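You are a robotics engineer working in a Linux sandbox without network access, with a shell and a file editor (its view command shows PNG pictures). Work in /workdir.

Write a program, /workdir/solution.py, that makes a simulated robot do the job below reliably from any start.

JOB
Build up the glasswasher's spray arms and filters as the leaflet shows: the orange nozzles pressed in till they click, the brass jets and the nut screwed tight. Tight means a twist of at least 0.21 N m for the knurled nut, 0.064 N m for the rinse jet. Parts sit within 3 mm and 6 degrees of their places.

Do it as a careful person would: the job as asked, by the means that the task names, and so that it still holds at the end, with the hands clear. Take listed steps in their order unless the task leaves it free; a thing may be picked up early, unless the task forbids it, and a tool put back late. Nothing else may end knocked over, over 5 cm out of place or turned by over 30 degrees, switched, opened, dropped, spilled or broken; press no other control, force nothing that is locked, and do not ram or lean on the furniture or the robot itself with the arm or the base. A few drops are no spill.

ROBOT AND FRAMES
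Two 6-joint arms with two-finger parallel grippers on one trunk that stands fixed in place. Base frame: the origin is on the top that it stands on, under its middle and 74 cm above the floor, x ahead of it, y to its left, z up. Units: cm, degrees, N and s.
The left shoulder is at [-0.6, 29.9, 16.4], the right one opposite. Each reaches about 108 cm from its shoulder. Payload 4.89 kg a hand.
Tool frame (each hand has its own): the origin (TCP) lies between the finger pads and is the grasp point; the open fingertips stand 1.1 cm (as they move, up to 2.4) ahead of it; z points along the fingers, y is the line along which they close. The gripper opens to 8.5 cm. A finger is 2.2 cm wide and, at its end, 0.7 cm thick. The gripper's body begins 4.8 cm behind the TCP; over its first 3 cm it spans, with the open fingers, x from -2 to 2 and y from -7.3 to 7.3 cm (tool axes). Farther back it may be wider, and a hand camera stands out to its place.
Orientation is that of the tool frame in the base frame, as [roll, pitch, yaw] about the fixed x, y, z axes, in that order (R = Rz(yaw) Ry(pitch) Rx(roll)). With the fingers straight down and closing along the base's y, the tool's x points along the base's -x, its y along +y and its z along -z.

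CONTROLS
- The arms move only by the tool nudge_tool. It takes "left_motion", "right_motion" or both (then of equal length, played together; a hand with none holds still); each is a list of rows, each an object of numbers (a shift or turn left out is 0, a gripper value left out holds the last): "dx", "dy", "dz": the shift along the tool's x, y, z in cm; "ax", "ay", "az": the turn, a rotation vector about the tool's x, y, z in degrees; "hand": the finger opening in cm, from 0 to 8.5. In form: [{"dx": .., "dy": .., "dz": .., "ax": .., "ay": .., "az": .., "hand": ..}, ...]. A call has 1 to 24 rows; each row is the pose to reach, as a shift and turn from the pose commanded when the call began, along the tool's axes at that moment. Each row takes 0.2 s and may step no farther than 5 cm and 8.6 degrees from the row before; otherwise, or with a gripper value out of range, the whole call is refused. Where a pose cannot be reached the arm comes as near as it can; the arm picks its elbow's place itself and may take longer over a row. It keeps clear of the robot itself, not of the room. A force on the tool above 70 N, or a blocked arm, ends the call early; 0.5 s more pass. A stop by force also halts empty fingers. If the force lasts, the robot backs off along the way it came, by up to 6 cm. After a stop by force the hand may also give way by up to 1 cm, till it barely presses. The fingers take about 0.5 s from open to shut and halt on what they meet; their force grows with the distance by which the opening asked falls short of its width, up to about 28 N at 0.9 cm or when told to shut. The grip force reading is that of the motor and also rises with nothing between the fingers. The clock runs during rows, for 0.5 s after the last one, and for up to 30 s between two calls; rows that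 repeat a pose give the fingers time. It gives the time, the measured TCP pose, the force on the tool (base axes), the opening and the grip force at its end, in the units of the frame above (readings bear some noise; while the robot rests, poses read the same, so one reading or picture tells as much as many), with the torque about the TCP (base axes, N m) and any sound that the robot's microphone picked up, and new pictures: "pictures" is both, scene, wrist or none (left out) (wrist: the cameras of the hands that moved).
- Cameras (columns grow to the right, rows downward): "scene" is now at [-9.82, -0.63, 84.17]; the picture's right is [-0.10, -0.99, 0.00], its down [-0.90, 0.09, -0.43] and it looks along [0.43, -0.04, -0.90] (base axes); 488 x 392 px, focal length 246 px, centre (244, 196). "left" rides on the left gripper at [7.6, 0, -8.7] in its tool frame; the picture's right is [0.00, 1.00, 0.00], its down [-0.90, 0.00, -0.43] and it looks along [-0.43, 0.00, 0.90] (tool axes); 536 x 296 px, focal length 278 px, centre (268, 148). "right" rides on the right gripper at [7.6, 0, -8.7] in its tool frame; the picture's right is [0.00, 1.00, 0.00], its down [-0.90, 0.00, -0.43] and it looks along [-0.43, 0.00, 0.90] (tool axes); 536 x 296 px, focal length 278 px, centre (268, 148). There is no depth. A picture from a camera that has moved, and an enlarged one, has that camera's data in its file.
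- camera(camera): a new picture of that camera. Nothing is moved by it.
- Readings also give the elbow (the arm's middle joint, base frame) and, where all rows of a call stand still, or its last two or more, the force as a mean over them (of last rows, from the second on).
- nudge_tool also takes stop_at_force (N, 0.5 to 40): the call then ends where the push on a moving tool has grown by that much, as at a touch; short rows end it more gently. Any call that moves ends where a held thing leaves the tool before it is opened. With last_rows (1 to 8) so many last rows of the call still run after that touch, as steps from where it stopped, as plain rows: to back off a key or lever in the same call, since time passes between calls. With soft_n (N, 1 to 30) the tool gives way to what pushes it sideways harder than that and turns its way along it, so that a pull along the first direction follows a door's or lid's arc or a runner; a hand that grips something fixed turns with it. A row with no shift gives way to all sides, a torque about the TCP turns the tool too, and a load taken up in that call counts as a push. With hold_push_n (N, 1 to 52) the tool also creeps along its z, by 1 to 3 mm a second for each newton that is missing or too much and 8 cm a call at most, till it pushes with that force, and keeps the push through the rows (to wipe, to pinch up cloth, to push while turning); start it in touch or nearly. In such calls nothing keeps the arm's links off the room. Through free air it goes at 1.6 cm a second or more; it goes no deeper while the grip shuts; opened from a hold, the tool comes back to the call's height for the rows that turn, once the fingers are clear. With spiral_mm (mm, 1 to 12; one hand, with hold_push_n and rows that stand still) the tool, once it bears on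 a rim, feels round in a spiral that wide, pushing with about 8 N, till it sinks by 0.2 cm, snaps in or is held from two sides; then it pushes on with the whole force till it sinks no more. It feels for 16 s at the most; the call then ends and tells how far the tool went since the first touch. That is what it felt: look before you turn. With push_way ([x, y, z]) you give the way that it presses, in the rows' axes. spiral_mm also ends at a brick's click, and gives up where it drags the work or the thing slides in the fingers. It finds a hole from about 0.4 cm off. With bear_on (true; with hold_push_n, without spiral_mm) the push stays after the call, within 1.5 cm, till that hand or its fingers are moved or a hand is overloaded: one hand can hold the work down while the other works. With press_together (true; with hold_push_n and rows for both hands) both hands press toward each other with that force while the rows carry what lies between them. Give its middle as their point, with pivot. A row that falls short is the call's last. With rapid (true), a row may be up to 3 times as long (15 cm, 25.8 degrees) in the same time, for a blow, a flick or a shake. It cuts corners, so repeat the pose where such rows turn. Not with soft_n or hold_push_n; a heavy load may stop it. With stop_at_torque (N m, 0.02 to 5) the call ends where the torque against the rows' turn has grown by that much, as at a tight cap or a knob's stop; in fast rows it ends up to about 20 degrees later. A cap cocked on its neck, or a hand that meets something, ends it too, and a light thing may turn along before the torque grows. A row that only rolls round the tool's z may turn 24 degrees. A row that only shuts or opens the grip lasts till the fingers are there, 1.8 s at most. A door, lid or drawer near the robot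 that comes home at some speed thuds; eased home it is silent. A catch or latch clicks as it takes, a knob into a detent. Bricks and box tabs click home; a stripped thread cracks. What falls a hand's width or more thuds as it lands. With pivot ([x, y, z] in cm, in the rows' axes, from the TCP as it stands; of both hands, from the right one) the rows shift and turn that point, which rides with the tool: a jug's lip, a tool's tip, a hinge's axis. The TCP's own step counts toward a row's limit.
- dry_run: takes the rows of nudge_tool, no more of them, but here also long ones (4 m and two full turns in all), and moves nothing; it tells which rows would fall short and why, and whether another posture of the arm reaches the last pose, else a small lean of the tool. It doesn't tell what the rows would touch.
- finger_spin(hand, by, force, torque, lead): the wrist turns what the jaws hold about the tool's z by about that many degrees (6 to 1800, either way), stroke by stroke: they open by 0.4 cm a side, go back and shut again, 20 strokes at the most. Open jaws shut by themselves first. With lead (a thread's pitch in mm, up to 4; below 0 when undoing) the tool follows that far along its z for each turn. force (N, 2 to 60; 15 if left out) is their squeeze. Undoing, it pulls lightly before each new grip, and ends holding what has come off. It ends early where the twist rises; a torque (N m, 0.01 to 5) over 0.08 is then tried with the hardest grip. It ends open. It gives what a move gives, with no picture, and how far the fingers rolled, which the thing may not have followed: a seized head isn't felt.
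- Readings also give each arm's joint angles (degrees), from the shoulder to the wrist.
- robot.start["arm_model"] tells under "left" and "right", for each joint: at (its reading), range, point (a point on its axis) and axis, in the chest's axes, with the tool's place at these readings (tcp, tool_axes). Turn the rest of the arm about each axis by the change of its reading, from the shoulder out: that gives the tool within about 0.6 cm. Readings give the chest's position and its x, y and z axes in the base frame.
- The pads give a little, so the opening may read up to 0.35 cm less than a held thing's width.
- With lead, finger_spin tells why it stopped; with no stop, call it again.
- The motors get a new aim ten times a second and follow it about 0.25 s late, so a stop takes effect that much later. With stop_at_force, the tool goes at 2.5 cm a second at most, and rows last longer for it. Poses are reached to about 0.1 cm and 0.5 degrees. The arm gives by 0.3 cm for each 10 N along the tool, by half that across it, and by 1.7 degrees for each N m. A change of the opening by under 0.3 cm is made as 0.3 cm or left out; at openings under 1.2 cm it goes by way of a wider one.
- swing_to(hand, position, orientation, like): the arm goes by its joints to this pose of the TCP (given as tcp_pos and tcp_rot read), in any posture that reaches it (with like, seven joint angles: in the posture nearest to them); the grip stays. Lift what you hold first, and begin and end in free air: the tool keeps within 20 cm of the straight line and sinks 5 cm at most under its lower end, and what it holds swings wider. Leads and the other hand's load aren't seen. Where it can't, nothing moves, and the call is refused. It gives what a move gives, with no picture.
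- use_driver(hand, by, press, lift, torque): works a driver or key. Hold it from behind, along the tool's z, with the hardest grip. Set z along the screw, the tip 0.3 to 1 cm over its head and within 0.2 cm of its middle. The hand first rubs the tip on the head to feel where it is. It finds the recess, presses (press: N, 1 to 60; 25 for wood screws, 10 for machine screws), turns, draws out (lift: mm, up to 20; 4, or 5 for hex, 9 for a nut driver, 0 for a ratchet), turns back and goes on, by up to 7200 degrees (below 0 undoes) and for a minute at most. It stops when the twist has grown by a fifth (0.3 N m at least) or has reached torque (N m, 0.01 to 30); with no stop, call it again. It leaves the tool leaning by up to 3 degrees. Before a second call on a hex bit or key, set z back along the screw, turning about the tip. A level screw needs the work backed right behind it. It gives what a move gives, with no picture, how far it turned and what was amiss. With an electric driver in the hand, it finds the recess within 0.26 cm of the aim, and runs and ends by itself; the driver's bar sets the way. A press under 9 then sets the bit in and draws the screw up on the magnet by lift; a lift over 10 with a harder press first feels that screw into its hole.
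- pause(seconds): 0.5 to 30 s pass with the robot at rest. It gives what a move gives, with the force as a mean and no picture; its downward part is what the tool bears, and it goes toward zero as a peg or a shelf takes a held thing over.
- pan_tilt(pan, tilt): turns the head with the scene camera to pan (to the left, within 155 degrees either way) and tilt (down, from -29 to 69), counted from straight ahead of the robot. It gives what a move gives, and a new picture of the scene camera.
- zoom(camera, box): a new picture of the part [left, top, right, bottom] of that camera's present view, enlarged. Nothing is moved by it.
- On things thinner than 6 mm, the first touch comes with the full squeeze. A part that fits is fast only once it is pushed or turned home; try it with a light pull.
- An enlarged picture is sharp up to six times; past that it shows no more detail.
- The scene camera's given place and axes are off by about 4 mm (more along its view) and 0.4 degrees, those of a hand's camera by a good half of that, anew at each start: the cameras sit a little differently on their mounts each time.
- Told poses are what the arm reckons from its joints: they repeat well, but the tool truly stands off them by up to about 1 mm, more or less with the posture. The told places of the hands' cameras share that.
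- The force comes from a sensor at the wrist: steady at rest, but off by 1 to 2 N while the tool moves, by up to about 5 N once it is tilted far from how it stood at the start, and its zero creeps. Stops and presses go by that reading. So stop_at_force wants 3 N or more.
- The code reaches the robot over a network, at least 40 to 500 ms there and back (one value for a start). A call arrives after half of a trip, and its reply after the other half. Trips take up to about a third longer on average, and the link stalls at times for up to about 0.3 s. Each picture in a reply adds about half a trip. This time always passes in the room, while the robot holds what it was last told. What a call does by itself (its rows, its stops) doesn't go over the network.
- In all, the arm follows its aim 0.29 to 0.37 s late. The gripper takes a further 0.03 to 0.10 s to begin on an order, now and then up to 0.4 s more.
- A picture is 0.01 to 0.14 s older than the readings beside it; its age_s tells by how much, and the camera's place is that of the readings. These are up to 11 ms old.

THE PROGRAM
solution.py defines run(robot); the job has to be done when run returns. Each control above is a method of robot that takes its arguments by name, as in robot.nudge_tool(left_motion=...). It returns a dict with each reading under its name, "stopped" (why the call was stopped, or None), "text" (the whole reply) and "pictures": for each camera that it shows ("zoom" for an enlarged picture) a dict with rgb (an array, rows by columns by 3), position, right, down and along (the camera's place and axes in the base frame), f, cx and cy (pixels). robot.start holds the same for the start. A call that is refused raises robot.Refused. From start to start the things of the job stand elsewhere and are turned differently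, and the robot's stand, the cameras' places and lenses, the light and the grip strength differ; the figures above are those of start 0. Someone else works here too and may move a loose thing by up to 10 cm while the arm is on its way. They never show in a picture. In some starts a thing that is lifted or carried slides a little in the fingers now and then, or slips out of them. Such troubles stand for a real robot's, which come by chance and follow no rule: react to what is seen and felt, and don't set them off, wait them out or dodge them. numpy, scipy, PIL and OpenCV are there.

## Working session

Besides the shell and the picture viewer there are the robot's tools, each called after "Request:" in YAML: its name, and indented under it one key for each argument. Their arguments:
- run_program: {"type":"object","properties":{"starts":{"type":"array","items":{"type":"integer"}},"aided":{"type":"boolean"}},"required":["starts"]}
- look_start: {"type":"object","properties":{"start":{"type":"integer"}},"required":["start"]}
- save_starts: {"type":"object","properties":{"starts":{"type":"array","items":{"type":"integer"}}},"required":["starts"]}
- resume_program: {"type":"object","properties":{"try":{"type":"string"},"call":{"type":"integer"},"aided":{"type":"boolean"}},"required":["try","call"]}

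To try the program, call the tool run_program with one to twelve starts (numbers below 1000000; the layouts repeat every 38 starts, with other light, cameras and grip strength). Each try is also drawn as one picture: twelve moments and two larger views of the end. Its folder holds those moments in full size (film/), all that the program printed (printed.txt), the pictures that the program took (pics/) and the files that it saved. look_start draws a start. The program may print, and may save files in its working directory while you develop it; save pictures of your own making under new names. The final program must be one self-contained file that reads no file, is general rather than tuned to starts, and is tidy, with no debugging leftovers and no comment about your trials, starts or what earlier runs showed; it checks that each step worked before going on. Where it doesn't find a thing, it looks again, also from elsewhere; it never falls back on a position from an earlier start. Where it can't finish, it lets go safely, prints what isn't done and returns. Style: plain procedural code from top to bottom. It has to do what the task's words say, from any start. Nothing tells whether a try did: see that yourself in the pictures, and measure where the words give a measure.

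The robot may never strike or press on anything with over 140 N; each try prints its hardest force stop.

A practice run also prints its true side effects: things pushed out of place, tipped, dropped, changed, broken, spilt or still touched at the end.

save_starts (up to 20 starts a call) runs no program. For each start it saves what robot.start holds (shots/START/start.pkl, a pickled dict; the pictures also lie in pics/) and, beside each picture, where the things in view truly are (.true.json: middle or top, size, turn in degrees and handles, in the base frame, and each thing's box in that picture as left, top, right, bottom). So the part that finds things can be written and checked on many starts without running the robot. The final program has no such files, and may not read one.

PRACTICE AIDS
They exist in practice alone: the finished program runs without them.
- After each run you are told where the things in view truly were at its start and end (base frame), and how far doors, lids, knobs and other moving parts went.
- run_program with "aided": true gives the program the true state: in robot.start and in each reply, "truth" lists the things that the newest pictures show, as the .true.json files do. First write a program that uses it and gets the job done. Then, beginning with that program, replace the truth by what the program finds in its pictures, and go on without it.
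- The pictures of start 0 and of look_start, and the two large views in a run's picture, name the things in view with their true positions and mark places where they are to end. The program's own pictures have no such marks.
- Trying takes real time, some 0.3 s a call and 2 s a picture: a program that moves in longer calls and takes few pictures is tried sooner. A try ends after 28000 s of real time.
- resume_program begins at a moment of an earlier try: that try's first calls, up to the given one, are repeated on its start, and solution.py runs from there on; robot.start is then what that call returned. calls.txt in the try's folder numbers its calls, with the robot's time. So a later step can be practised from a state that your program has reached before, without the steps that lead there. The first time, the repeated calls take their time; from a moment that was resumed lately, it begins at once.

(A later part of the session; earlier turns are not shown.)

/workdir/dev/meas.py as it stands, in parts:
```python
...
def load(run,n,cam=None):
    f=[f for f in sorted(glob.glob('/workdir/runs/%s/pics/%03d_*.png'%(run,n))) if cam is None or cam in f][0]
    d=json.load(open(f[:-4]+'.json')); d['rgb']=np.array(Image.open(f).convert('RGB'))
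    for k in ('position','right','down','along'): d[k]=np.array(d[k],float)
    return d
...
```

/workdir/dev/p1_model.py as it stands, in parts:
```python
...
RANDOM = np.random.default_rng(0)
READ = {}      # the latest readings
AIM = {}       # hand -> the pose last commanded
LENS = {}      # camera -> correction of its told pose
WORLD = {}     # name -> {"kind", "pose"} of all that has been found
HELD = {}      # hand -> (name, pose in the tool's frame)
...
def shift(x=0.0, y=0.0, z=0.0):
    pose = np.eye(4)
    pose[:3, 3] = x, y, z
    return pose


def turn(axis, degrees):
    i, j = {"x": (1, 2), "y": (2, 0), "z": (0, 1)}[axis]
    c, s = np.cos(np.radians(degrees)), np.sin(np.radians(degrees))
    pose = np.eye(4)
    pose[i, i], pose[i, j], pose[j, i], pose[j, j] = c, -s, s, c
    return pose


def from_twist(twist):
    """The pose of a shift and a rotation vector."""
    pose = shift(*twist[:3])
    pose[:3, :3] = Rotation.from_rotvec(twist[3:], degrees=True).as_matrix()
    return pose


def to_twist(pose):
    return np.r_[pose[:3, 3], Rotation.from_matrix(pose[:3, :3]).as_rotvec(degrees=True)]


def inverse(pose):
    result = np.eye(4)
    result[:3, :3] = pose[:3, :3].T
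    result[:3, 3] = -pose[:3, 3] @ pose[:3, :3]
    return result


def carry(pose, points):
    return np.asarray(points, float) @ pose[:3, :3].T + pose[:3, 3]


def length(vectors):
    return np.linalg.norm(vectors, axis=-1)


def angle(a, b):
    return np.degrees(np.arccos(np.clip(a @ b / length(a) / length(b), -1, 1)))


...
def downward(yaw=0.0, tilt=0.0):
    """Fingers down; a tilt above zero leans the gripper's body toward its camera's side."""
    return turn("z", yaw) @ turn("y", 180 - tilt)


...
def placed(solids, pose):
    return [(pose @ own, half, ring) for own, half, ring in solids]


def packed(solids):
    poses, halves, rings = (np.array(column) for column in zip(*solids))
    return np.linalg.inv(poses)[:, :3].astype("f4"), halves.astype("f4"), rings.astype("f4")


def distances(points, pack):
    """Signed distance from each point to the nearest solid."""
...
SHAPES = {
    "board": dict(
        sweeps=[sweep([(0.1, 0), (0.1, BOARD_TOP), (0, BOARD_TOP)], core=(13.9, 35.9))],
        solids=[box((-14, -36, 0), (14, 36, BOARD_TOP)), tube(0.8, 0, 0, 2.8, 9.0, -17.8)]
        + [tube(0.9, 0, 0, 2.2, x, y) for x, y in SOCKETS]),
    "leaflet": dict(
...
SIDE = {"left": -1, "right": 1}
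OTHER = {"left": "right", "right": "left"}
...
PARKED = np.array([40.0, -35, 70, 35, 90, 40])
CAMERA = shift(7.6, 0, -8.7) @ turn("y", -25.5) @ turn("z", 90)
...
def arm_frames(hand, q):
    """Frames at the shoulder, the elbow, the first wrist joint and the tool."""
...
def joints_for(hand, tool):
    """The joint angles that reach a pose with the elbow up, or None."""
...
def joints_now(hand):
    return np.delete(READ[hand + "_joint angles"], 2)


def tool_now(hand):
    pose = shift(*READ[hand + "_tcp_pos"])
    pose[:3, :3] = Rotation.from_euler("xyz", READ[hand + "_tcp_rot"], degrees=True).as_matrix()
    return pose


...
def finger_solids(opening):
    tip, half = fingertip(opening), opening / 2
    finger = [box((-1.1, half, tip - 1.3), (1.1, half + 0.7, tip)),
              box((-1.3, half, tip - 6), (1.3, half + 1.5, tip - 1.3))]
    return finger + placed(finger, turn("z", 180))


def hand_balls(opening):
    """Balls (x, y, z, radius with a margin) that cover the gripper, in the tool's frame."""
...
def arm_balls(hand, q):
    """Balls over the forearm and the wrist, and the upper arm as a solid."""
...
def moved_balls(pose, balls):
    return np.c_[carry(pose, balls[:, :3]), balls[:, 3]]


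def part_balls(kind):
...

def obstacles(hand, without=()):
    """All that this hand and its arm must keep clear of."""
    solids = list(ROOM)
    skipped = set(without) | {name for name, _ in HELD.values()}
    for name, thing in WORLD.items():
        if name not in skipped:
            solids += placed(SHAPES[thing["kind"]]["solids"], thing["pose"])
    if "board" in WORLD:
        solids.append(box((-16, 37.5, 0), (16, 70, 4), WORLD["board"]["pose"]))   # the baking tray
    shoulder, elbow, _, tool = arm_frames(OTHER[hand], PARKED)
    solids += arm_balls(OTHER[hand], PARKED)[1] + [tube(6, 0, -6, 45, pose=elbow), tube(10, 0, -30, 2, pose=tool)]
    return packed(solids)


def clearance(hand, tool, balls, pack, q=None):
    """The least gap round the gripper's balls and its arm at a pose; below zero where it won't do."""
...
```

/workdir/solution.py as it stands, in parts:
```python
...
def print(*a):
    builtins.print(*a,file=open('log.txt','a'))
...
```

```bash
cd /workdir && cat > dev/p2_motion.py <<'E'


# ---------------------------------------------------------------- moving

class Setback(Exception):
    """A step did not go as planned and has to be tried afresh."""


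def note(reply):
    READ.update(reply)
    return reply


def opening_now(hand):
    return float(np.clip(READ[hand + "_gripper_width"], 0, 8.5))


def send(robot, hand, poses, opening=None, **options):
    """One call of the arm through these poses."""
    back = inverse(AIM[hand])
    rows = [dict(zip(("dx", "dy", "dz", "ax", "ay", "az"), map(float, to_twist(back @ pose)))) for pose in poses]
    if opening is not None:
        rows[0]["hand"] = float(opening)
    reply = note(robot.nudge_tool(**{hand + "_motion": rows}, **options))
    gave_way = reply["stopped"] or "hold_push_n" in options or "soft_n" in options
    AIM[hand] = tool_now(hand) if gave_way else poses[-1]
    trace(hand, poses, opening, options, reply)  #D
    return reply


def line(start, end, step=4.0):
    twist = to_twist(inverse(start) @ end)
    count = int(max(length(twist[:3]) / step, length(twist[3:]) / 7.0)) + 1
    return [start @ from_twist(twist * (i + 1) / count) for i in range(count)]


def follow(robot, hand, poses, opening=None):
    """Move through free air, and keep the commanded pose in step with the readings."""
    poses = poses + poses[-1:]
    for first in range(0, len(poses), 24):
        reply = send(robot, hand, poses[first:first + 24], opening)
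        if reply["stopped"]:
            raise Setback("a move was stopped: %s" % reply["stopped"])
    error = to_twist(inverse(AIM[hand]) @ tool_now(hand))
    AIM[hand] = AIM[hand] @ from_twist(0.6 * error)
    return error


def slide(robot, hand, goal, step=4.0, opening=None):
    return follow(robot, hand, line(AIM[hand], goal, step), opening)


def line_up(robot, hand, goal):
    """Come to a nearby pose as exactly as the arm can: it ignores very small steps."""
    for _ in range(3):
        error = follow(robot, hand, line(AIM[hand], shift(z=0.4) @ goal) + [goal, goal])
        if length(error[:3]) < 0.06 and length(error[3:]) < 0.3:
            break


def joint_path(hand, start, end, fineness=1):
    count = int(np.abs(end - start).max() / 7.0) + 1
    while True:
        poses = [arm_frames(hand, q)[3] for q in np.linspace(start, end, count + 1)]
        worst = max(max(length(a[:3, 3] - b[:3, 3]) / 4.5,
                        np.degrees(np.arccos(min(1, (np.sum(a[:3, :3] * b[:3, :3]) - 1) / 2))) / 7.8)
                    for a, b in zip(poses, poses[1:]))
        if worst <= 1:
            return np.linspace(start, end, count * fineness + 1)[1:]
        count = int(count * worst) + 1


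def carried_balls(hand, opening):
    balls = hand_balls(opening)
    if hand in HELD:
        name, in_hand = HELD[hand]
        balls = np.r_[balls, moved_balls(in_hand, part_balls(WORLD[name]["kind"]))]
    return balls


def route(hand, goal):
    """Joint angles of way points to the goal, as low and direct as there is room for."""
    balls, pack = carried_balls(hand, opening_now(hand)), obstacles(hand, idle=joints_now(OTHER[hand]))
    ends = [joints_now(hand), goal]
    tools = [arm_frames(hand, q)[3] for q in ends]
    gaps = [clearance(hand, tool, balls, pack, q) for tool, q in zip(tools, ends)]

    def free(start, end):
        for q in RANDOM.permutation(joint_path(hand, start, end, 3)):
            tool = arm_frames(hand, q)[3]
            wanted = min(1.5, *(gap - 0.2 + 0.15 * length(tool[:3, 3] - near[:3, 3]) for gap, near in zip(gaps, tools)))
            if clearance(hand, tool, balls, pack, q) < wanted:
                return False
        return True

    lowest = min(tool[2, 3] for tool in tools)
    for attempt in range(400):
        height = lowest + (3 * attempt if attempt < 9 else RANDOM.uniform(0, 32))
        stray = 0 if attempt < 9 else min(8.0, attempt / 10)
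        ways = [shift(*RANDOM.normal(0, stray, 2), max(0, height - tool[2, 3])) @ tool for tool in tools]
        ways = [joints_for(hand, way) if length(way[:3, 3] - tool[:3, 3]) > 0.1 else q
                for way, tool, q in zip(ways, tools, ends)]
        if attempt >= 9 and attempt % 2:
            middle = shift(RANDOM.uniform(18, 42), RANDOM.uniform(-30, 30), max(height, 18))
            ways.insert(1, joints_for(hand, middle @ downward(RANDOM.uniform(-180, 180))))
        ways = ends[:1] + [q for q in ways if q is not None] + ends[1:]
        legs = [(a, b) for a, b in zip(ways, ways[1:]) if np.abs(a - b).max() > 0]
        if all(free(a, b) for a, b in legs):
            return legs
    raise Setback("no free way for the %s arm" % hand)


def swing(robot, hand, goal):
    poses = [arm_frames(hand, q)[3] for a, b in route(hand, goal) for q in joint_path(hand, a, b)]
    follow(robot, hand, line(AIM[hand], poses[0]) + poses[1:])
    if np.abs(joints_now(hand) - goal).max() > 8:
        raise Setback("the %s arm fell short" % hand)


def park(robot, hand):
    if np.abs(joints_now(hand) - PARKED).max() > 8:
        swing(robot, hand, PARKED)


def travel(robot, hand, goal):
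    park(robot, OTHER[hand])
    q = joints_for(hand, goal)
    if q is None:
        raise Setback("a pose is out of reach")
    swing(robot, hand, q)


def set_fingers(robot, hand, opening):
    send(robot, hand, [AIM[hand]] * 2, opening)
E
python3 - <<'E'
import re
p='/workdir/dev/p1_model.py'; s=open(p).read()
s=s.replace('def obstacles(hand, without=()):\n    """All that this hand and its arm must keep clear of."""','def obstacles(hand, without=(), idle=PARKED):\n    """All that this hand and its arm must keep clear of, with the other arm at the angles idle."""')
s=s.replace('arm_frames(OTHER[hand], PARKED)','arm_frames(OTHER[hand], idle)').replace('arm_balls(OTHER[hand], PARKED)','arm_balls(OTHER[hand], idle)')
open(p,'w').write(s)
E
cat > dev/p3_camera.py <<'E'


# ---------------------------------------------------------------- taking pictures

def as_view(picture, camera):
    pose = shift(*picture["position"])
    pose[:3, :3] = np.column_stack([picture["right"], picture["down"], picture["along"]])
    return dict(rgb=np.asarray(picture["rgb"], "f4"), told=pose, camera=camera, f=picture["f"],
                centre=np.array([picture["cx"], picture["cy"]]) - 0.5)


def eye_pose(view):
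    return view["told"] @ LENS.get(view["camera"], np.eye(4))


def project(view, points):
    seen = carry(inverse(eye_pose(view)), points)
    return view["centre"] + view["f"] * seen[..., :2] / np.maximum(seen[..., 2:], 0.1)


def at_height(view, pixels, height):
    """Where the rays through these pixels meet a level plane."""
    eye = eye_pose(view)
    flat = (np.asarray(pixels, float) - view["centre"]) / view["f"]
    rays = flat @ eye[:3, :2].T + eye[:3, 2]
    return eye[:3, 3] + rays * (height - eye[2, 3]) / np.minimum(rays[..., 2:], -1e-3)


def enlarge(robot, camera, box_):
    picture = robot.zoom(camera=camera, box=[float(v) for v in box_])["pictures"]["zoom"]
    return as_view(picture, camera)


def close_up(robot, hand, point, radius):
    """A hand camera's picture of all within a radius of a point."""
    whole = READ["wide"][hand]
    seen = carry(inverse(tool_now(hand) @ CAMERA @ LENS.get(hand, np.eye(4))), point)
    size = np.array(whole["rgb"].shape[1::-1])
    half = size / 2 * np.clip(2 * whole["f"] * radius / seen[2] / size[1], 1 / 6, 1)
    middle = np.clip(size / 2 + whole["f"] * seen[:2] / seen[2], half, size - half)
    view = enlarge(robot, hand, np.r_[middle - half, middle + half])
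    view["blockers"] = placed(finger_solids(opening_now(hand)), tool_now(hand))
    return view


def overview(robot):
    """The table from the head, pieced together from enlarged pictures, with both arms out of the way."""
    for hand in SIDE:
        park(robot, hand)
    whole = as_view(note(robot.pan_tilt(pan=0, tilt=66))["pictures"]["scene"], "scene")
    size = np.array(whole["rgb"].shape[1::-1])
    corners = project(whole, [(x, y, 0) for x in (6, 64) for y in (-52, 46)])
    low, high = np.maximum(corners.min(0), 0).astype(int), np.minimum(corners.max(0), size).astype(int)
    tile = size // 5
    centre = (whole["centre"] + 0.5 - low) * 5 - 0.5
    columns, rows = np.meshgrid(*(np.arange(n, dtype="f4") for n in (high - low) * 5))
    total, weights = np.zeros(rows.shape + (3,), "f4"), np.full(rows.shape, 1e-6, "f4")
    counts = np.ceil((high - low) / (tile - 3)).astype(int)
    for left in np.linspace(low[0], high[0] - tile[0], counts[0]).astype(int):
        for top in np.linspace(low[1], high[1] - tile[1], counts[1]).astype(int):
            piece = enlarge(robot, "scene", (left, top, left + tile[0], top + tile[1]))
            small = whole["rgb"][top:top + tile[1], left:left + tile[0]]
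            ratios = (small + 1) / (cv2.resize(piece["rgb"], tuple(tile), interpolation=cv2.INTER_AREA) + 1)
            scale = piece["f"] / whole["f"] / 5
            u, v = ((grid - c) * scale + own for grid, c, own in zip((columns, rows), centre, piece["centre"]))
            weight = np.clip(np.minimum(np.minimum(u, size[0] - 1 - u), np.minimum(v, size[1] - 1 - v)), 0, 20)
            shown = cv2.remap(piece["rgb"], u.astype("f4"), v.astype("f4"), cv2.INTER_LINEAR)
            total += shown * np.median(ratios, (0, 1)) * weight[..., None]
            weights += weight
    return dict(whole, rgb=total / weights[..., None], f=whole["f"] * 5, centre=centre)


def looking_at(point, yaw, tilt, distance):
    """The tool's pose that has a point in the middle of its camera's picture."""
    return shift(*point) @ downward(yaw, tilt) @ shift(*-carry(CAMERA, (0, 0, distance)))


def viewpoints(hand, point, name=None, distance=19.0):
    """Two free poses from which the hand's camera sees a point from well apart, or none."""
    balls, pack = carried_balls(hand, opening_now(hand)), obstacles(hand)
    sight = obstacles(hand, without=[name])
    options = []
    for tilt, extra in ((0, 0), (0, 6), (-20, 3), (20, 3), (35, 6)):
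        for yaw in range(0, 360, 20):
            tool = looking_at(point, yaw, tilt, distance + extra)
            if clearance(hand, tool, balls, pack) < 1.0:
                continue
            eye, q = (tool @ CAMERA)[:3, 3], joints_for(hand, tool)
            ray = np.linspace(point + (0, 0, 0.8), eye, 20)[2:]
            hidden = min(distances(ray, sight).min(), distances(ray, packed(arm_balls(hand, q)[1])).min()) < 0.8
            cost = abs(tilt) / 20 + extra / 6 + abs(q[5]) / 120 + 4 * hidden
            options.append((cost, tool, eye - point))
    pairs = [(a[0] + b[0] + max(0, 36 - angle(a[2], b[2])) / 4, a[1], b[1])
             for i, a in enumerate(options) for b in options[:i] if angle(a[2], b[2]) > 15]
    return min(pairs, key=lambda pair: pair[0], default=(99, None, None))
E
cat > dev/dbg.py <<'E'
import builtins, pickle, time, json
def log(*a):
    builtins.print('[%.0f]'%READ.get('clock',0),*a,file=open('log.txt','a'))
def rd(x,n=2): return np.round(np.asarray(x,float),n).tolist()
def trace(hand,poses,opening,options,reply):
    if reply['stopped'] or options or opening is not None or 'sound' in reply['text'].lower():
        extra=[l for l in reply['text'].split('\n') if not l.startswith(('left_','right_','chest','head','clock'))]
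        log('   send',hand,len(poses),opening,options,'|',reply['stopped'],'| z err',rd(tool_now(hand)[:3,3]-poses[-1][:3,3]),'F',READ[hand+'_wrist_force'],'w',READ[hand+'_gripper_width'],extra)
def keep(name,obj):
    def small(o):
        if isinstance(o,dict): return {k:(np.clip(v,0,255).astype('u1') if k=='rgb' and o.get('camera')!='scene' else v.astype('f2') if k=='rgb' else small(v)) for k,v in o.items() if k not in('cache',)}
        if isinstance(o,list): return [small(v) for v in o]
        return o
    pickle.dump(small(obj),open(name+'.pkl','wb'))
E
cat > dev/t7.py <<'E'
def begin(robot):
    note(robot.start)
    READ['wide']={h:as_view(robot.start['pictures'][h],h) for h in SIDE}
    for h in SIDE:
        AIM[h]=tool_now(h)
        slide(robot,h,shift(z=max(0,45-AIM[h][2,3]))@AIM[h])
def run(robot):
    T={}
    z0=robot.zoom
    class Rb:
        def __getattr__(s,n): return getattr(robot,n)
        def zoom(s,**k):
            r=z0(**k)
            for t in r.get('truth',[]): T[(t['name'],tuple(t['centre']))]=t
            return r
    rb=Rb(); begin(rb)
    D={'scene':overview(rb)}
    for i,t in enumerate(list(T.values())):
        k={'sump plate':'plate','blue parts board':'board','spray arm leaflet':'leaflet'}.get(t['name'],t['name'])
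        if k not in SHAPES: continue
        c=t['centre']; p=shift(c[0],c[1],c[2]-t['size'][2]/2)@turn('z',t['yaw']+(90 if k in('plate','board','leaflet') else 0))
        if k in('wash nozzle','rinse jet'): p=shift(z=.5)@p
        WORLD[k if k in('plate','board','leaflet') else '%s %d'%(k,i)]=dict(kind=k,pose=p,t=t)
    pl=WORLD['plate']['pose']; D['calib']=[]; D['parts']=[]
    for h in SIDE:
        for yaw,tilt,d,pt,rad in ((-90,0,26,(0,0,6),12),(0,0,26,(0,0,6),12),(90,0,26,(0,0,6),12),(180,-10,26,(0,0,6),12),(0,-25,28,(0,0,6),12),(60*SIDE[h],25,24,(0,0,8),12),
                (-90,0,20,(0,0,12),5),(30,0,20,(0,0,12),5),(120*SIDE[h],0,20,(0,0,12),5)):
            P=carry(pl,pt); tool=looking_at(P,yaw,tilt,d)
            c=clearance(h,tool,hand_balls(8.5),obstacles(h)); log(h,yaw,tilt,c)
            if c<.5: continue
            travel(rb,h,tool); D['calib'].append(close_up(rb,h,P,rad))
    jobs=[]
    for n,w in WORLD.items():
        if w['kind'] in('plate','board','leaflet'): continue
        P=np.array(w['t']['centre']); big='arm' in n
        o={h:viewpoints(h,P,n,24 if big else 22 if 'pipe' in n else 19) for h in SIDE}; h=min(o,key=lambda h:o[h][0]+.01*SIDE[h]*P[1])
        jobs.append((h,P[1],n,P,o[h]))
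    for h,_,n,P,o in sorted(jobs,key=lambda j:j[:2],reverse=True):
        w=WORLD[n]; log(n,h,rd(o[0]))
        if o[1] is None: continue
        V=[]
        try:
            for tool in o[1:]:
                travel(rb,h,tool); V.append(close_up(rb,h,P,max(w['t']['size'])/2+1.3))
        except Setback as e: log('SETBACK',e)
        D['parts'].append(dict(kind=w['kind'],truth=w['t'],views=V))
    D['truth']=list(T.values()); keep('data',D)
E
cat > dev/build.sh <<'E'
#!/bin/bash
# usage: build.sh file...   (dev build with the debug helpers)
cd /workdir/dev; cat p1_model.py dbg.py "$@" > ../solution.py
E
chmod +x dev/build.sh; dev/build.sh p2_motion.py p3_camera.py t7.py
```

```text
(no output)
```

Request:
run_program:
  starts: [0]
  aided: true

```text
start 0: the program ran to its end; ended at 283 s after 123 calls; force stops 0; side effects: none; picture: runs/014_start0/film.png
truly, at the start (base frame, cm): sump plate middle [30.9, 2.5, 8.9], turned -90.0 degrees; overflow pipe middle [41.7, -17.8, 5.7], turned -95.0 degrees; bearing ring middle [27.7, -29.2, 1.7], turned -12.0 degrees; wash arm middle [27.6, 20.1, 2.4], turned 179.0 degrees; spacer sleeve middle [37.0, -37.4, 1.1], turned -79.0 degrees; rinse arm middle [40.1, 31.5, 2.2], turned 5.0 degrees; thrust washer middle [53.2, -29.4, 0.5], turned 111.0 degrees; knurled nut middle [16.9, -18.7, 2.2], turned 53.0 degrees; wash nozzle middle [19.4, 26.7, 2.0], turned 1.0 degrees; spray arm leaflet middle [56.4, 1.0, 13.3], turned -90.0 degrees; blue parts board middle [30.5, 1.0, 1.4], turned -90.0 degrees
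truly, at the end (base frame, cm): sump plate middle [30.9, 2.5, 8.9], turned -90.0 degrees; filter cup middle [19.6, -36.6, 2.6], turned 87.0 degrees; fine sieve middle [26.0, -40.0, 2.1], turned 5.0 degrees; overflow pipe middle [41.7, -17.8, 5.7], turned -95.0 degrees; bearing ring middle [27.7, -29.2, 1.7], turned -12.0 degrees; wash arm middle [27.6, 20.1, 2.4], turned 179.0 degrees; spacer sleeve middle [37.0, -37.4, 1.1], turned -79.0 degrees; rinse arm middle [40.1, 31.5, 2.2], turned 5.0 degrees; thrust washer middle [53.2, -29.4, 0.5], turned 111.0 degrees; knurled nut middle [16.9, -18.7, 2.2], turned 53.0 degrees; wash nozzle middle [15.3, -3.0, 0.8], turned 36.0 degrees; wash nozzle middle [19.4, 26.7, 2.0], turned 1.0 degrees; wash nozzle middle [9.6, 3.2, 0.8], turned 7.0 degrees; wash nozzle middle [9.7, -5.1, 0.8], turned 81.0 degrees; wash nozzle middle [10.2, 15.8, 0.8], turned -56.0 degrees; wash nozzle middle [15.3, -27.0, 1.2], turned 67.0 degrees
```

```bash
cd /workdir; cat runs/014_start0/log.txt | tr '\n' ';'; ls -la runs/014_start0/data.pkl; du -sh runs/014_start0; df -h /workdir | tail -1; python3 - <<'E'
import pickle,numpy as np
from PIL import Image
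D=pickle.load(open('runs/014_start0/data.pkl','rb'))
im=np.clip(D['scene']['rgb'].astype('f4'),0,255).astype('u1'); print(im.shape)
Image.fromarray(im).save('tmp/m.png')
E
```

```text
[14] left -90 0 6.180459938049316;[23] left 0 0 6.180459461212158;[28] left 90 0 6.180459938049316;[32] left 180 -10 5.875993690490723;[42] left 0 -25 7.86398645401001;[50] left -60 25 7.78511568069458;[54] left -90 0 6.1531471824646;[57] left 30 0 6.153146705627441;[62] left -120 0 6.153146705627441;[68] right -90 0 6.180459938049316;[78] right 0 0 6.180459461212158;[82] right 90 0 6.180459938049316;[86] right 180 -10 5.875993690490723;[91] right 0 -25 7.86398645401001;[98] right 60 25 7.785116157531738;[102] right -90 0 6.1531471824646;[109] right 30 0 6.153146705627441;[114] right 120 0 6.153146705627441;[118] wash nozzle 10 right 0.84;[129] wash nozzle 12 right 0.84;[138] wash nozzle 14 right 1.84;[145] rinse jet 17 right 0.84;[158] overflow pipe 3 right 0.86;[168] knurled nut 9 right 0.85;[177] rinse jet 16 right 0.85;[187] bearing ring 4 right 0.85;[197] thrust washer 8 right 0.84;[206] spacer sleeve 6 right 0.84;[214] rinse arm 7 left 0.88;[229] wash arm 5 left 0.88;[236] wash nozzle 11 left 0.85;[247] wash nozzle 13 left 1.84;[256] wash nozzle 15 left 0.84;[266] filter cup 1 left 2.17;[274] fine sieve 2 left 0.84;-rw-r--r-- 1 agent agent 30687145 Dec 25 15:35 runs/014_start0/data.pkl
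46M	runs/014_start0
/dev/vda        252G  1.7G   80G   2% /
(675, 1450, 3)
```

View /workdir/tmp/m.png

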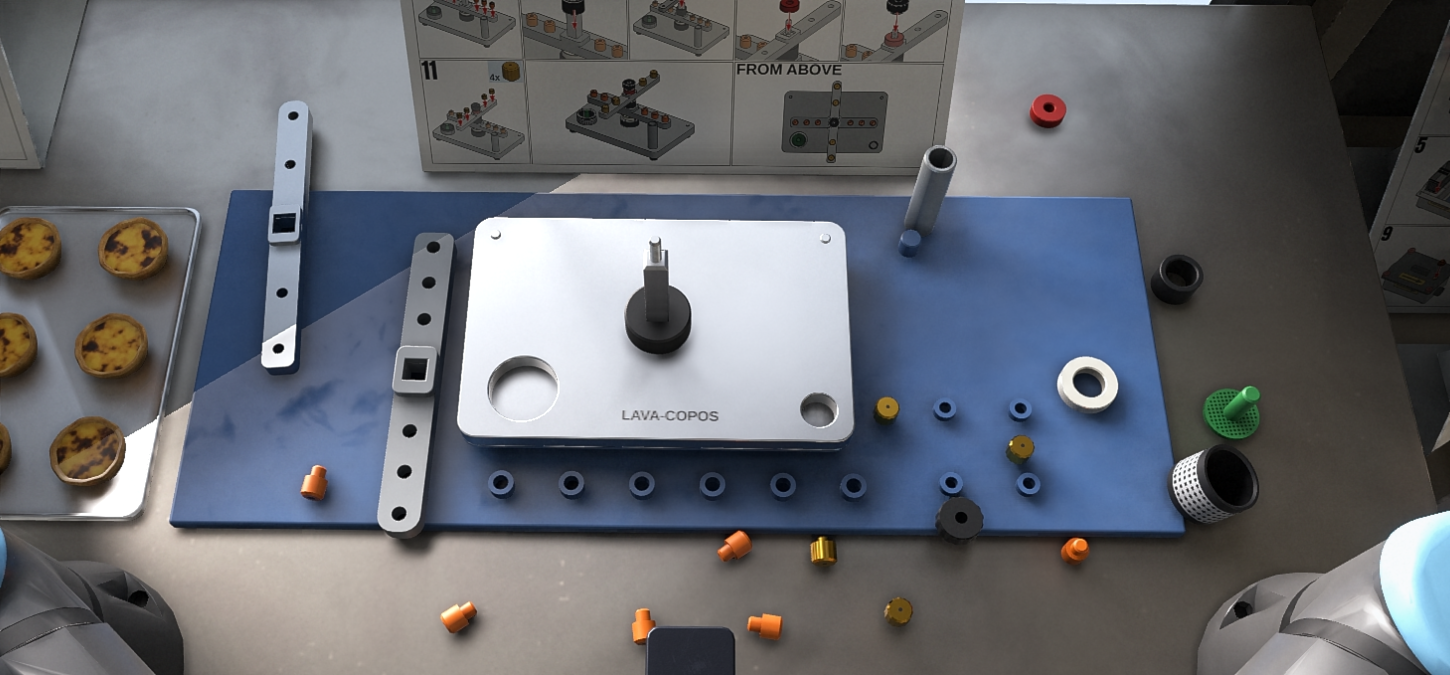

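```bash
cd /workdir && python3 - <<'E'
p='/workdir/dev/p3_camera.py'; s=open(p).read()
s=s.replace('size // 5','size // 6').replace('low) * 5','low) * 6').replace('whole["f"] / 5','whole["f"] / 6').replace('whole["f"] * 5','whole["f"] * 6')
open(p,'w').write(s)
E
dev/build.sh p2_motion.py p3_camera.py t7.py
```

```text
(no output)
```

Request:
run_program:
  starts: [0,3,5,6,7,8,11,13,16,17]
  aided: true

```text
start 0: the program ran to its end; ended at 295 s after 131 calls; force stops 0; side effects: none; picture: runs/015_start0/film.png
truly, at the start (base frame, cm): sump plate middle [30.9, 2.5, 8.9], turned -90.0 degrees; overflow pipe middle [41.7, -17.8, 5.7], turned -95.0 degrees; bearing ring middle [27.7, -29.2, 1.7], turned -12.0 degrees; wash arm middle [27.6, 20.1, 2.4], turned 179.0 degrees; spacer sleeve middle [37.0, -37.4, 1.1], turned -79.0 degrees; rinse arm middle [40.1, 31.5, 2.2], turned 5.0 degrees; thrust washer middle [53.2, -29.4, 0.5], turned 111.0 degrees; knurled nut middle [16.9, -18.7, 2.2], turned 53.0 degrees; wash nozzle middle [19.4, 26.7, 2.0], turned 1.0 degrees; spray arm leaflet middle [56.4, 1.0, 13.3], turned -90.0 degrees; blue parts board middle [30.5, 1.0, 1.4], turned -90.0 degrees
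truly, at the end (base frame, cm): sump plate middle [30.9, 2.5, 8.9], turned -90.0 degrees; filter cup middle [19.6, -36.6, 2.6], turned 87.0 degrees; fine sieve middle [26.0, -40.0, 2.1], turned 5.0 degrees; overflow pipe middle [41.7, -17.8, 5.7], turned -95.0 degrees; bearing ring middle [27.7, -29.2, 1.7], turned -12.0 degrees; wash arm middle [27.6, 20.1, 2.4], turned 179.0 degrees; spacer sleeve middle [37.0, -37.4, 1.1], turned -79.0 degrees; rinse arm middle [40.1, 31.5, 2.2], turned 5.0 degrees; thrust washer middle [53.2, -29.4, 0.5], turned 111.0 degrees; knurled nut middle [16.9, -18.7, 2.2], turned 53.0 degrees; wash nozzle middle [15.3, -3.0, 0.8], turned 36.0 degrees; wash nozzle middle [19.4, 26.7, 2.0], turned 1.0 degrees; wash nozzle middle [9.6, 3.2, 0.8], turned 7.0 degrees; wash nozzle middle [9.7, -5.1, 0.8], turned 81.0 degrees; wash nozzle middle [10.2, 15.8, 0.8], turned -56.0 degrees; wash nozzle middle [15.3, -27.0, 1.2], turned 67.0 degrees

start 3: the program ran to its end; ended at 279 s after 132 calls; force stops 0; side effects: none; picture: runs/015_start3/film.png
truly, at the start (base frame, cm): sump plate middle [33.3, 1.0, 8.9], turned -90.0 degrees; filter cup middle [39.6, -36.8, 2.5], turned 121.0 degrees; fine sieve middle [39.5, -22.5, 3.3], turned -90.0 degrees; overflow pipe middle [39.5, -16.8, 5.7], turned -90.0 degrees; bearing ring middle [26.0, -31.6, 1.7], turned 53.0 degrees; wash arm middle [30.5, 21.5, 2.4], turned 0.0 degrees; spacer sleeve middle [49.4, -24.4, 1.1], turned -36.0 degrees; rinse arm middle [31.3, 31.8, 2.2], turned 155.0 degrees; thrust washer middle [37.0, -30.0, 1.7], turned 9.0 degrees; spray arm leaflet middle [56.4, 1.0, 13.3], turned -90.0 degrees; blue parts board middle [30.5, 1.0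, 1.4], turned -90.0 degrees
truly, at the end (base frame, cm): sump plate middle [33.3, 1.0, 8.9], turned -90.0 degrees; fine sieve middle [39.5, -22.5, 3.3], turned -90.0 degrees; overflow pipe middle [39.5, -16.8, 5.7], turned -90.0 degrees; bearing ring middle [26.0, -31.6, 1.7], turned 53.0 degrees; wash arm middle [30.5, 21.5, 2.4], turned 0.0 degrees; spacer sleeve middle [49.4, -24.4, 1.1], turned -36.0 degrees; rinse arm middle [31.3, 31.8, 2.2], turned 155.0 degrees; knurled nut middle [19.2, -32.8, 2.2], turned 129.0 degrees; wash nozzle middle [19.9, 5.4, 2.0], turned 127.0 degrees; wash nozzle middle [14.8, 7.4, 0.8], turned 167.0 degrees; wash nozzle middle [10.7, 15.2, 0.8], turned -120.0 degrees; wash nozzle middle [10.7, 0.7, 0.8], turned -33.0 degrees; wash nozzle middle [14.3, -25.6, 0.8], turned 70.0 degrees; wash nozzle middle [14.9, 11.0, 0.8], turned 38.0 degrees; rinse jet middle [12.0, -17.6, 1.0], turned 175.0 degrees; rinse jet middle [22.5, -23.4, 2.2], turned -177.0 degrees

start 5: the program ran to its end; ended at 284 s after 127 calls; force stops 0; side effects: none; picture: runs/015_start5/film.png
truly, at the start (base frame, cm): sump plate middle [33.3, 1.0, 8.9], turned -90.0 degrees; filter cup middle [33.4, -37.2, 2.5], turned 8.0 degrees; fine sieve middle [44.4, -33.5, 3.3], turned 171.0 degrees; overflow pipe middle [39.5, -16.8, 5.7], turned -90.0 degrees; bearing ring middle [35.7, -22.4, 1.7], turned 61.0 degrees; wash arm middle [39.1, 33.9, 2.4], turned -179.0 degrees; spacer sleeve middle [24.8, -39.6, 1.1], turned -2.0 degrees; rinse arm middle [29.9, 21.4, 2.2], turned -9.0 degrees; knurled nut middle [9.7, -19.1, 1.0], turned -48.0 degrees; spray arm leaflet middle [56.1, 2.7, 13.3], turned -91.0 degrees; blue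 parts board middle [30.5, 1.0, 1.4], turned -90.0 degrees; tart middle [38.4, 43.3, 1.4], turned 15.0 degrees
truly, at the end (base frame, cm): sump plate middle [33.3, 1.0, 8.9], turned -90.0 degrees; filter cup middle [33.4, -37.2, 2.5], turned 8.0 degrees; fine sieve middle [44.4, -33.5, 3.3], turned 171.0 degrees; overflow pipe middle [39.5, -16.8, 5.7], turned -90.0 degrees; bearing ring middle [35.7, -22.4, 1.7], turned 61.0 degrees; wash arm middle [39.1, 33.9, 2.4], turned -179.0 degrees; spacer sleeve middle [24.8, -39.6, 1.1], turned -2.0 degrees; rinse arm middle [29.9, 21.4, 2.2], turned -9.0 degrees; knurled nut middle [9.7, -19.1, 1.0], turned -48.0 degrees; wash nozzle middle [11.1, -7.7, 0.8], turned 46.0 degrees; wash nozzle middle [20.2, 0.5, 2.0], turned -87.0 degrees; wash nozzle middle [10.0, -2.3, 0.8], turned -146.0 degrees; wash nozzle middle [14.6, -6.0, 0.8], turned -126.0 degrees; wash nozzle middle [21.5, -29.8, 2.0], turned 120.0 degrees; wash nozzle middle [10.6, 10.4, 0.8], turned 41.0 degrees; rinse jet middle [21.1, 12.2, 2.2], turned -46.0 degrees

start 6: the program ran to its end; ended at 309 s after 136 calls; force stops 0; side effects: none; picture: runs/015_start6/film.png
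truly, at the start (base frame, cm): sump plate middle [33.3, 6.0, 8.9], turned -90.0 degrees; filter cup middle [46.8, -26.7, 2.5], turned -115.0 degrees; overflow pipe middle [39.5, -11.8, 5.7], turned -90.0 degrees; bearing ring middle [33.5, -21.4, 1.7], turned 165.0 degrees; wash arm middle [30.5, 26.5, 2.4], turned 0.0 degrees; spacer sleeve middle [35.8, -35.9, 1.1], turned 167.0 degrees; rinse arm middle [29.6, 37.7, 2.2], turned -176.0 degrees; thrust washer middle [37.3, -30.6, 1.3], turned 37.0 degrees; knurled nut middle [10.2, -17.2, 1.0], turned -114.0 degrees; spray arm leaflet middle [56.4, 6.0, 13.3], turned -90.0 degrees; blue parts board middle [30.5, 6.0, 1.4], turned -90.0 degrees
truly, at the end (base frame, cm): sump plate middle [33.3, 6.0, 8.9], turned -90.0 degrees; filter cup middle [46.8, -26.7, 2.5], turned -115.0 degrees; fine sieve middle [21.0, -34.2, 2.1], turned 32.0 degrees; overflow pipe middle [39.5, -11.8, 5.7], turned -90.0 degrees; bearing ring middle [33.5, -21.4, 1.7], turned 165.0 degrees; wash arm middle [30.5, 26.5, 2.4], turned 0.0 degrees; rinse arm middle [29.6, 37.7, 2.2], turned -176.0 degrees; knurled nut middle [10.2, -17.2, 1.0], turned -114.0 degrees; wash nozzle middle [16.7, 16.3, 2.0], turned -65.0 degrees; wash nozzle middle [21.0, 23.1, 2.0], turned 90.0 degrees; wash nozzle middle [11.1, -11.3, 0.8], turned 139.0 degrees; wash nozzle middle [25.1, -9.7, 2.0], turned -104.0 degrees; wash nozzle middle [10.4, 2.6, 0.8], turned -144.0 degrees; wash nozzle middle [13.4, 6.6, 0.8], turned -98.0 degrees; rinse jet middle [13.5, 10.1, 1.0], turned 67.0 degrees; rinse jet middle [18.1, -11.6, 2.2], turned -114.0 degrees

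start 7: the program ran to its end; ended at 285 s after 126 calls; force stops 0; side effects: none; picture: runs/015_start7/film.png
truly, at the start (base frame, cm): sump plate middle [33.3, -4.0, 8.9], turned -90.0 degrees; filter cup middle [34.2, -38.6, 3.1], turned -175.0 degrees; fine sieve middle [46.9, -33.1, 2.1], turned -6.0 degrees; overflow pipe middle [39.5, -21.8, 5.7], turned -90.0 degrees; bearing ring middle [32.5, -24.8, 1.7], turned 56.0 degrees; wash arm middle [30.5, 16.5, 2.4], turned 0.0 degrees; spacer sleeve middle [38.2, -44.8, 1.1], turned 177.0 degrees; rinse arm middle [30.5, 24.0, 2.2], turned 0.0 degrees; thrust washer middle [56.7, -40.9, 0.5], turned -3.0 degrees; knurled nut middle [15.3, -21.4, 1.2], turned 50.0 degrees; spray arm leaflet middle [56.4, -1.4, 13.3], turned -89.0 degrees; blue parts board middle [30.5, -4.0, 1.4], turned -90.0 degrees
truly, at the end (base frame, cm): sump plate middle [33.3, -4.0, 8.9], turned -90.0 degrees; overflow pipe middle [39.5, -21.8, 5.7], turned -90.0 degrees; bearing ring middle [32.5, -24.8, 1.7], turned 56.0 degrees; wash arm middle [30.5, 16.5, 2.4], turned 0.0 degrees; rinse arm middle [30.5, 24.0, 2.2], turned 0.0 degrees; knurled nut middle [15.3, -21.4, 1.2], turned 50.0 degrees; wash nozzle middle [18.2, -5.1, 2.0], turned -143.0 degrees; wash nozzle middle [21.9, 5.7, 2.0], turned 3.0 degrees; wash nozzle middle [15.6, 3.0, 1.1], turned -139.0 degrees; wash nozzle middle [14.6, -7.1, 0.8], turned -67.0 degrees; wash nozzle middle [18.7, -32.8, 2.0], turned 116.0 degrees; wash nozzle middle [12.0, -31.8, 0.8], turned -117.0 degrees; rinse jet middle [14.2, 2.0, 1.0], turned 7.0 degrees; rinse jet middle [10.9, -4.4, 1.0], turned -128.0 degrees; rinse jet middle [15.4, -11.2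, 1.0], turned -108.0 degrees; rinse jet middle [10.3, -24.0, 1.0], turned 39.0 degrees

start 8: the program ran to its end; ended at 334 s after 134 calls; force stops 0; side effects: none; picture: runs/015_start8/film.png
truly, at the start (base frame, cm): sump plate middle [33.3, 1.0, 8.9], turned -90.0 degrees; filter cup middle [49.2, -30.3, 1.9], turned 58.0 degrees; overflow pipe middle [37.4, -16.5, 5.7], turned -62.0 degrees; bearing ring middle [32.3, -18.5, 1.7], turned -90.0 degrees; wash arm middle [26.4, 21.1, 2.4], turned 1.0 degrees; spacer sleeve middle [33.1, -40.4, 1.1], turned -147.0 degrees; rinse arm middle [26.8, 31.3, 2.2], turned -169.0 degrees; thrust washer middle [41.7, -31.8, 1.7], turned -179.0 degrees; spray arm leaflet middle [56.2, 1.2, 13.3], turned -91.0 degrees; blue parts board middle [30.5, 1.0, 1.4], turned -90.0 degrees
truly, at the end (base frame, cm): sump plate middle [33.3, 1.0, 8.9], turned -90.0 degrees; filter cup middle [49.2, -30.3, 1.9], turned 58.0 degrees; fine sieve middle [19.1, -36.5, 2.7], turned -172.0 degrees; overflow pipe middle [37.4, -16.5, 5.7], turned -62.0 degrees; bearing ring middle [32.3, -18.5, 1.7], turned -90.0 degrees; wash arm middle [26.4, 21.1, 2.4], turned 1.0 degrees; rinse arm middle [26.8, 31.3, 2.2], turned -169.0 degrees; thrust washer middle [41.7, -31.8, 1.7], turned -179.0 degrees; knurled nut middle [25.7, -33.5, 2.2], turned -91.0 degrees; wash nozzle middle [14.6, -3.9, 0.8], turned 12.0 degrees; wash nozzle middle [10.6, 0.3, 0.8], turned -58.0 degrees; wash nozzle middle [21.8, -19.4, 2.0], turned 53.0 degrees; wash nozzle middle [10.7, -7.9, 0.8], turned 128.0 degrees; wash nozzle middle [16.5, 5.9, 2.0], turned -40.0 degrees; wash nozzle middle [13.2, 13.7, 0.8], turned 80.0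 degrees; rinse jet middle [15.2, -30.6, 0.9], turned 90.0 degrees

start 11: the program ran to its end; ended at 288 s after 129 calls; force stops 0; side effects: none; picture: runs/015_start11/film.png
truly, at the start (base frame, cm): sump plate middle [33.3, 1.0, 8.9], turned -90.0 degrees; filter cup middle [33.4, -39.5, 1.9], turned 75.0 degrees; fine sieve middle [46.6, -32.9, 2.1], turned -19.0 degrees; overflow pipe middle [39.5, -19.5, 5.7], turned -33.0 degrees; wash arm middle [30.5, 21.5, 2.4], turned 0.0 degrees; spacer sleeve middle [40.1, -33.8, 2.3], turned -115.0 degrees; rinse arm middle [30.5, 29.0, 2.2], turned 0.0 degrees; thrust washer middle [39.7, -27.5, 1.7], turned -115.0 degrees; knurled nut middle [25.0, -28.4, 2.2], turned -156.0 degrees; spray arm leaflet middle [56.3, 4.1, 13.3], turned -89.0 degrees; blue parts board middle [30.5, 1.0, 1.4], turned -90.0 degrees
truly, at the end (base frame, cm): sump plate middle [33.3, 1.0, 8.9], turned -90.0 degrees; filter cup middle [33.4, -39.5, 1.9], turned 75.0 degrees; fine sieve middle [46.6, -32.9, 2.1], turned -19.0 degrees; overflow pipe middle [39.5, -19.5, 5.7], turned -33.0 degrees; bearing ring middle [22.0, -40.9, 0.5], turned 29.0 degrees; wash arm middle [30.5, 21.5, 2.4], turned 0.0 degrees; spacer sleeve middle [40.1, -33.8, 2.3], turned -115.0 degrees; rinse arm middle [30.5, 29.0, 2.2], turned 0.0 degrees; thrust washer middle [39.7, -27.5, 1.7], turned -115.0 degrees; knurled nut middle [25.0, -28.4, 2.2], turned -156.0 degrees; wash nozzle middle [10.6, 11.0, 0.8], turned -133.0 degrees; wash nozzle middle [18.5, -13.1, 2.0], turned 114.0 degrees; wash nozzle middle [18.7, -16.5, 2.0], turned -113.0 degrees; wash nozzle middle [14.9, 11.3, 0.8], turned -159.0 degrees; wash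 nozzle middle [12.4, -13.4, 0.8], turned 93.0 degrees; rinse jet middle [21.9, 7.3, 2.2], turned -87.0 degrees

start 13: the program ran to its end; ended at 282 s after 135 calls; force stops 0; side effects: none; picture: runs/015_start13/film.png
truly, at the start (base frame, cm): sump plate middle [33.3, 1.0, 8.9], turned -90.0 degrees; filter cup middle [35.7, -22.6, 3.1], turned 81.0 degrees; fine sieve middle [26.7, -39.6, 2.1], turned 92.0 degrees; overflow pipe middle [39.5, -16.8, 5.7], turned -90.0 degrees; bearing ring middle [44.9, -24.0, 1.5], turned -98.0 degrees; wash arm middle [30.5, 21.5, 2.4], turned 0.0 degrees; spacer sleeve middle [39.8, -36.4, 1.7], turned 5.0 degrees; rinse arm middle [26.7, 32.9, 2.2], turned 1.0 degrees; thrust washer middle [52.5, -32.0, 0.5], turned 33.0 degrees; knurled nut middle [14.2, -11.0, 1.0], turned 141.0 degrees; spray arm leaflet middle [56.2, 6.9, 13.3], turned -89.0 degrees; blue parts board middle [30.5, 1.0, 1.4], turned -90.0 degrees
truly, at the end (base frame, cm): sump plate middle [33.3, 1.0, 8.9], turned -90.0 degrees; filter cup middle [35.7, -22.6, 3.1], turned 81.0 degrees; fine sieve middle [26.7, -39.6, 2.1], turned 92.0 degrees; overflow pipe middle [39.5, -16.8, 5.7], turned -90.0 degrees; bearing ring middle [44.9, -24.0, 1.5], turned -98.0 degrees; wash arm middle [30.5, 21.5, 2.4], turned 0.0 degrees; spacer sleeve middle [39.8, -36.4, 1.7], turned 5.0 degrees; rinse arm middle [26.7, 32.9, 2.2], turned 1.0 degrees; thrust washer middle [52.5, -32.0, 0.5], turned 33.0 degrees; knurled nut middle [14.2, -11.0, 1.0], turned 141.0 degrees; wash nozzle middle [9.9, 2.9, 0.8], turned 41.0 degrees; wash nozzle middle [17.2, 2.1, 2.0], turned 87.0 degrees; wash nozzle middle [12.7, -19.8, 0.8],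 turned 36.0 degrees; wash nozzle middle [12.5, -27.8, 0.8], turned 52.0 degrees; rinse jet middle [14.2, 5.4, 1.0], turned -28.0 degrees; rinse jet middle [11.4, 11.8, 1.0], turned 35.0 degrees

start 16: the program ran to its end; ended at 263 s after 131 calls; force stops 0; side effects: none; picture: runs/015_start16/film.png
truly, at the start (base frame, cm): sump plate middle [33.3, 1.0, 8.9], turned -90.0 degrees; filter cup middle [31.6, -40.0, 1.9], turned -153.0 degrees; fine sieve middle [36.7, -27.9, 3.3], turned -178.0 degrees; overflow pipe middle [39.5, -16.8, 5.7], turned -90.0 degrees; bearing ring middle [46.9, -39.4, 0.5], turned -43.0 degrees; wash arm middle [30.5, 21.5, 2.4], turned 0.0 degrees; spacer sleeve middle [32.8, -16.9, 2.3], turned 113.0 degrees; rinse arm middle [26.5, 29.0, 2.2], turned -2.0 degrees; thrust washer middle [47.3, -30.9, 0.5], turned 127.0 degrees; knurled nut middle [14.0, -25.8, 1.0], turned -20.0 degrees; spray arm leaflet middle [56.3, 0.2, 13.3], turned -90.0 degrees; blue parts board middle [30.5, 1.0, 1.4], turned -90.0 degrees
truly, at the end (base frame, cm): sump plate middle [33.3, 1.0, 8.9], turned -90.0 degrees; overflow pipe middle [39.5, -16.8, 5.7], turned -90.0 degrees; wash arm middle [30.5, 21.5, 2.4], turned 0.0 degrees; spacer sleeve middle [32.8, -16.9, 2.3], turned 113.0 degrees; rinse arm middle [26.5, 29.0, 2.2], turned -2.0 degrees; knurled nut middle [14.0, -25.8, 1.0], turned -20.0 degrees; wash nozzle middle [9.9, 16.5, 0.8], turned 111.0 degrees; wash nozzle middle [16.8, 5.3, 2.0], turned 95.0 degrees; wash nozzle middle [17.2, 16.1, 2.0], turned 70.0 degrees; wash nozzle middle [11.1, -16.2, 0.8], turned 91.0 degrees; wash nozzle middle [17.8, -20.0, 2.0], turned 136.0 degrees; rinse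 jet middle [14.1, -19.7, 1.0], turned -171.0 degrees; rinse jet middle [12.4, -9.7, 0.9], turned -144.0 degrees; rinse jet middle [15.0, 1.7, 1.0], turned -174.0 degrees; rinse jet middle [12.3, -7.8, 1.0], turned 167.0 degrees; blue parts board middle [30.5, 1.0, 1.4], turned -90.0 degrees

start 17: the program ran to its end; ended at 304 s after 132 calls; force stops 0; side effects: none; picture: runs/015_start17/film.png
truly, at the start (base frame, cm): sump plate middle [33.3, 6.0, 8.9], turned -90.0 degrees; filter cup middle [44.0, -31.5, 2.6], turned -130.0 degrees; fine sieve middle [28.4, -12.8, 3.3], turned 85.0 degrees; overflow pipe middle [39.5, -11.8, 5.7], turned -90.0 degrees; wash arm middle [30.5, 26.5, 2.4], turned 0.0 degrees; spacer sleeve middle [25.9, -31.1, 1.8], turned -44.0 degrees; rinse arm middle [30.5, 34.0, 2.2], turned 0.0 degrees; thrust washer middle [45.4, -23.6, 1.2], turned -166.0 degrees; knurled nut middle [11.1, -21.1, 1.0], turned 32.0 degrees; spray arm leaflet middle [56.4, 6.0, 13.3], turned -90.0 degrees; blue parts board middle [30.5, 6.0, 1.4], turned -90.0 degrees
truly, at the end (base frame, cm): sump plate middle [33.3, 6.0, 8.9], turned -90.0 degrees; filter cup middle [44.0, -31.5, 2.6], turned -130.0 degrees; fine sieve middle [28.4, -12.8, 3.3], turned 85.0 degrees; overflow pipe middle [39.5, -11.8, 5.7], turned -90.0 degrees; bearing ring middle [17.7, -36.8, 0.5], turned -95.0 degrees; wash arm middle [30.5, 26.5, 2.4], turned 0.0 degrees; spacer sleeve middle [25.9, -31.1, 1.8], turned -44.0 degrees; rinse arm middle [30.5, 34.0, 2.2], turned 0.0 degrees; knurled nut middle [11.1, -21.1, 1.0], turned 32.0 degrees; wash nozzle middle [13.1, 10.6, 0.8], turned -162.0 degrees; wash nozzle middle [21.1, 22.7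, 2.0], turned -14.0 degrees; wash nozzle middle [15.0, -5.8, 0.8], turned -91.0 degrees; wash nozzle middle [10.2, -15.4, 0.8], turned 125.0 degrees; wash nozzle middle [12.9, -1.1, 0.8], turned -123.0 degrees; wash nozzle middle [17.9, 17.7, 2.0], turned -173.0 degrees; rinse jet middle [17.7, 10.0, 2.2], turned 83.0 degrees
```

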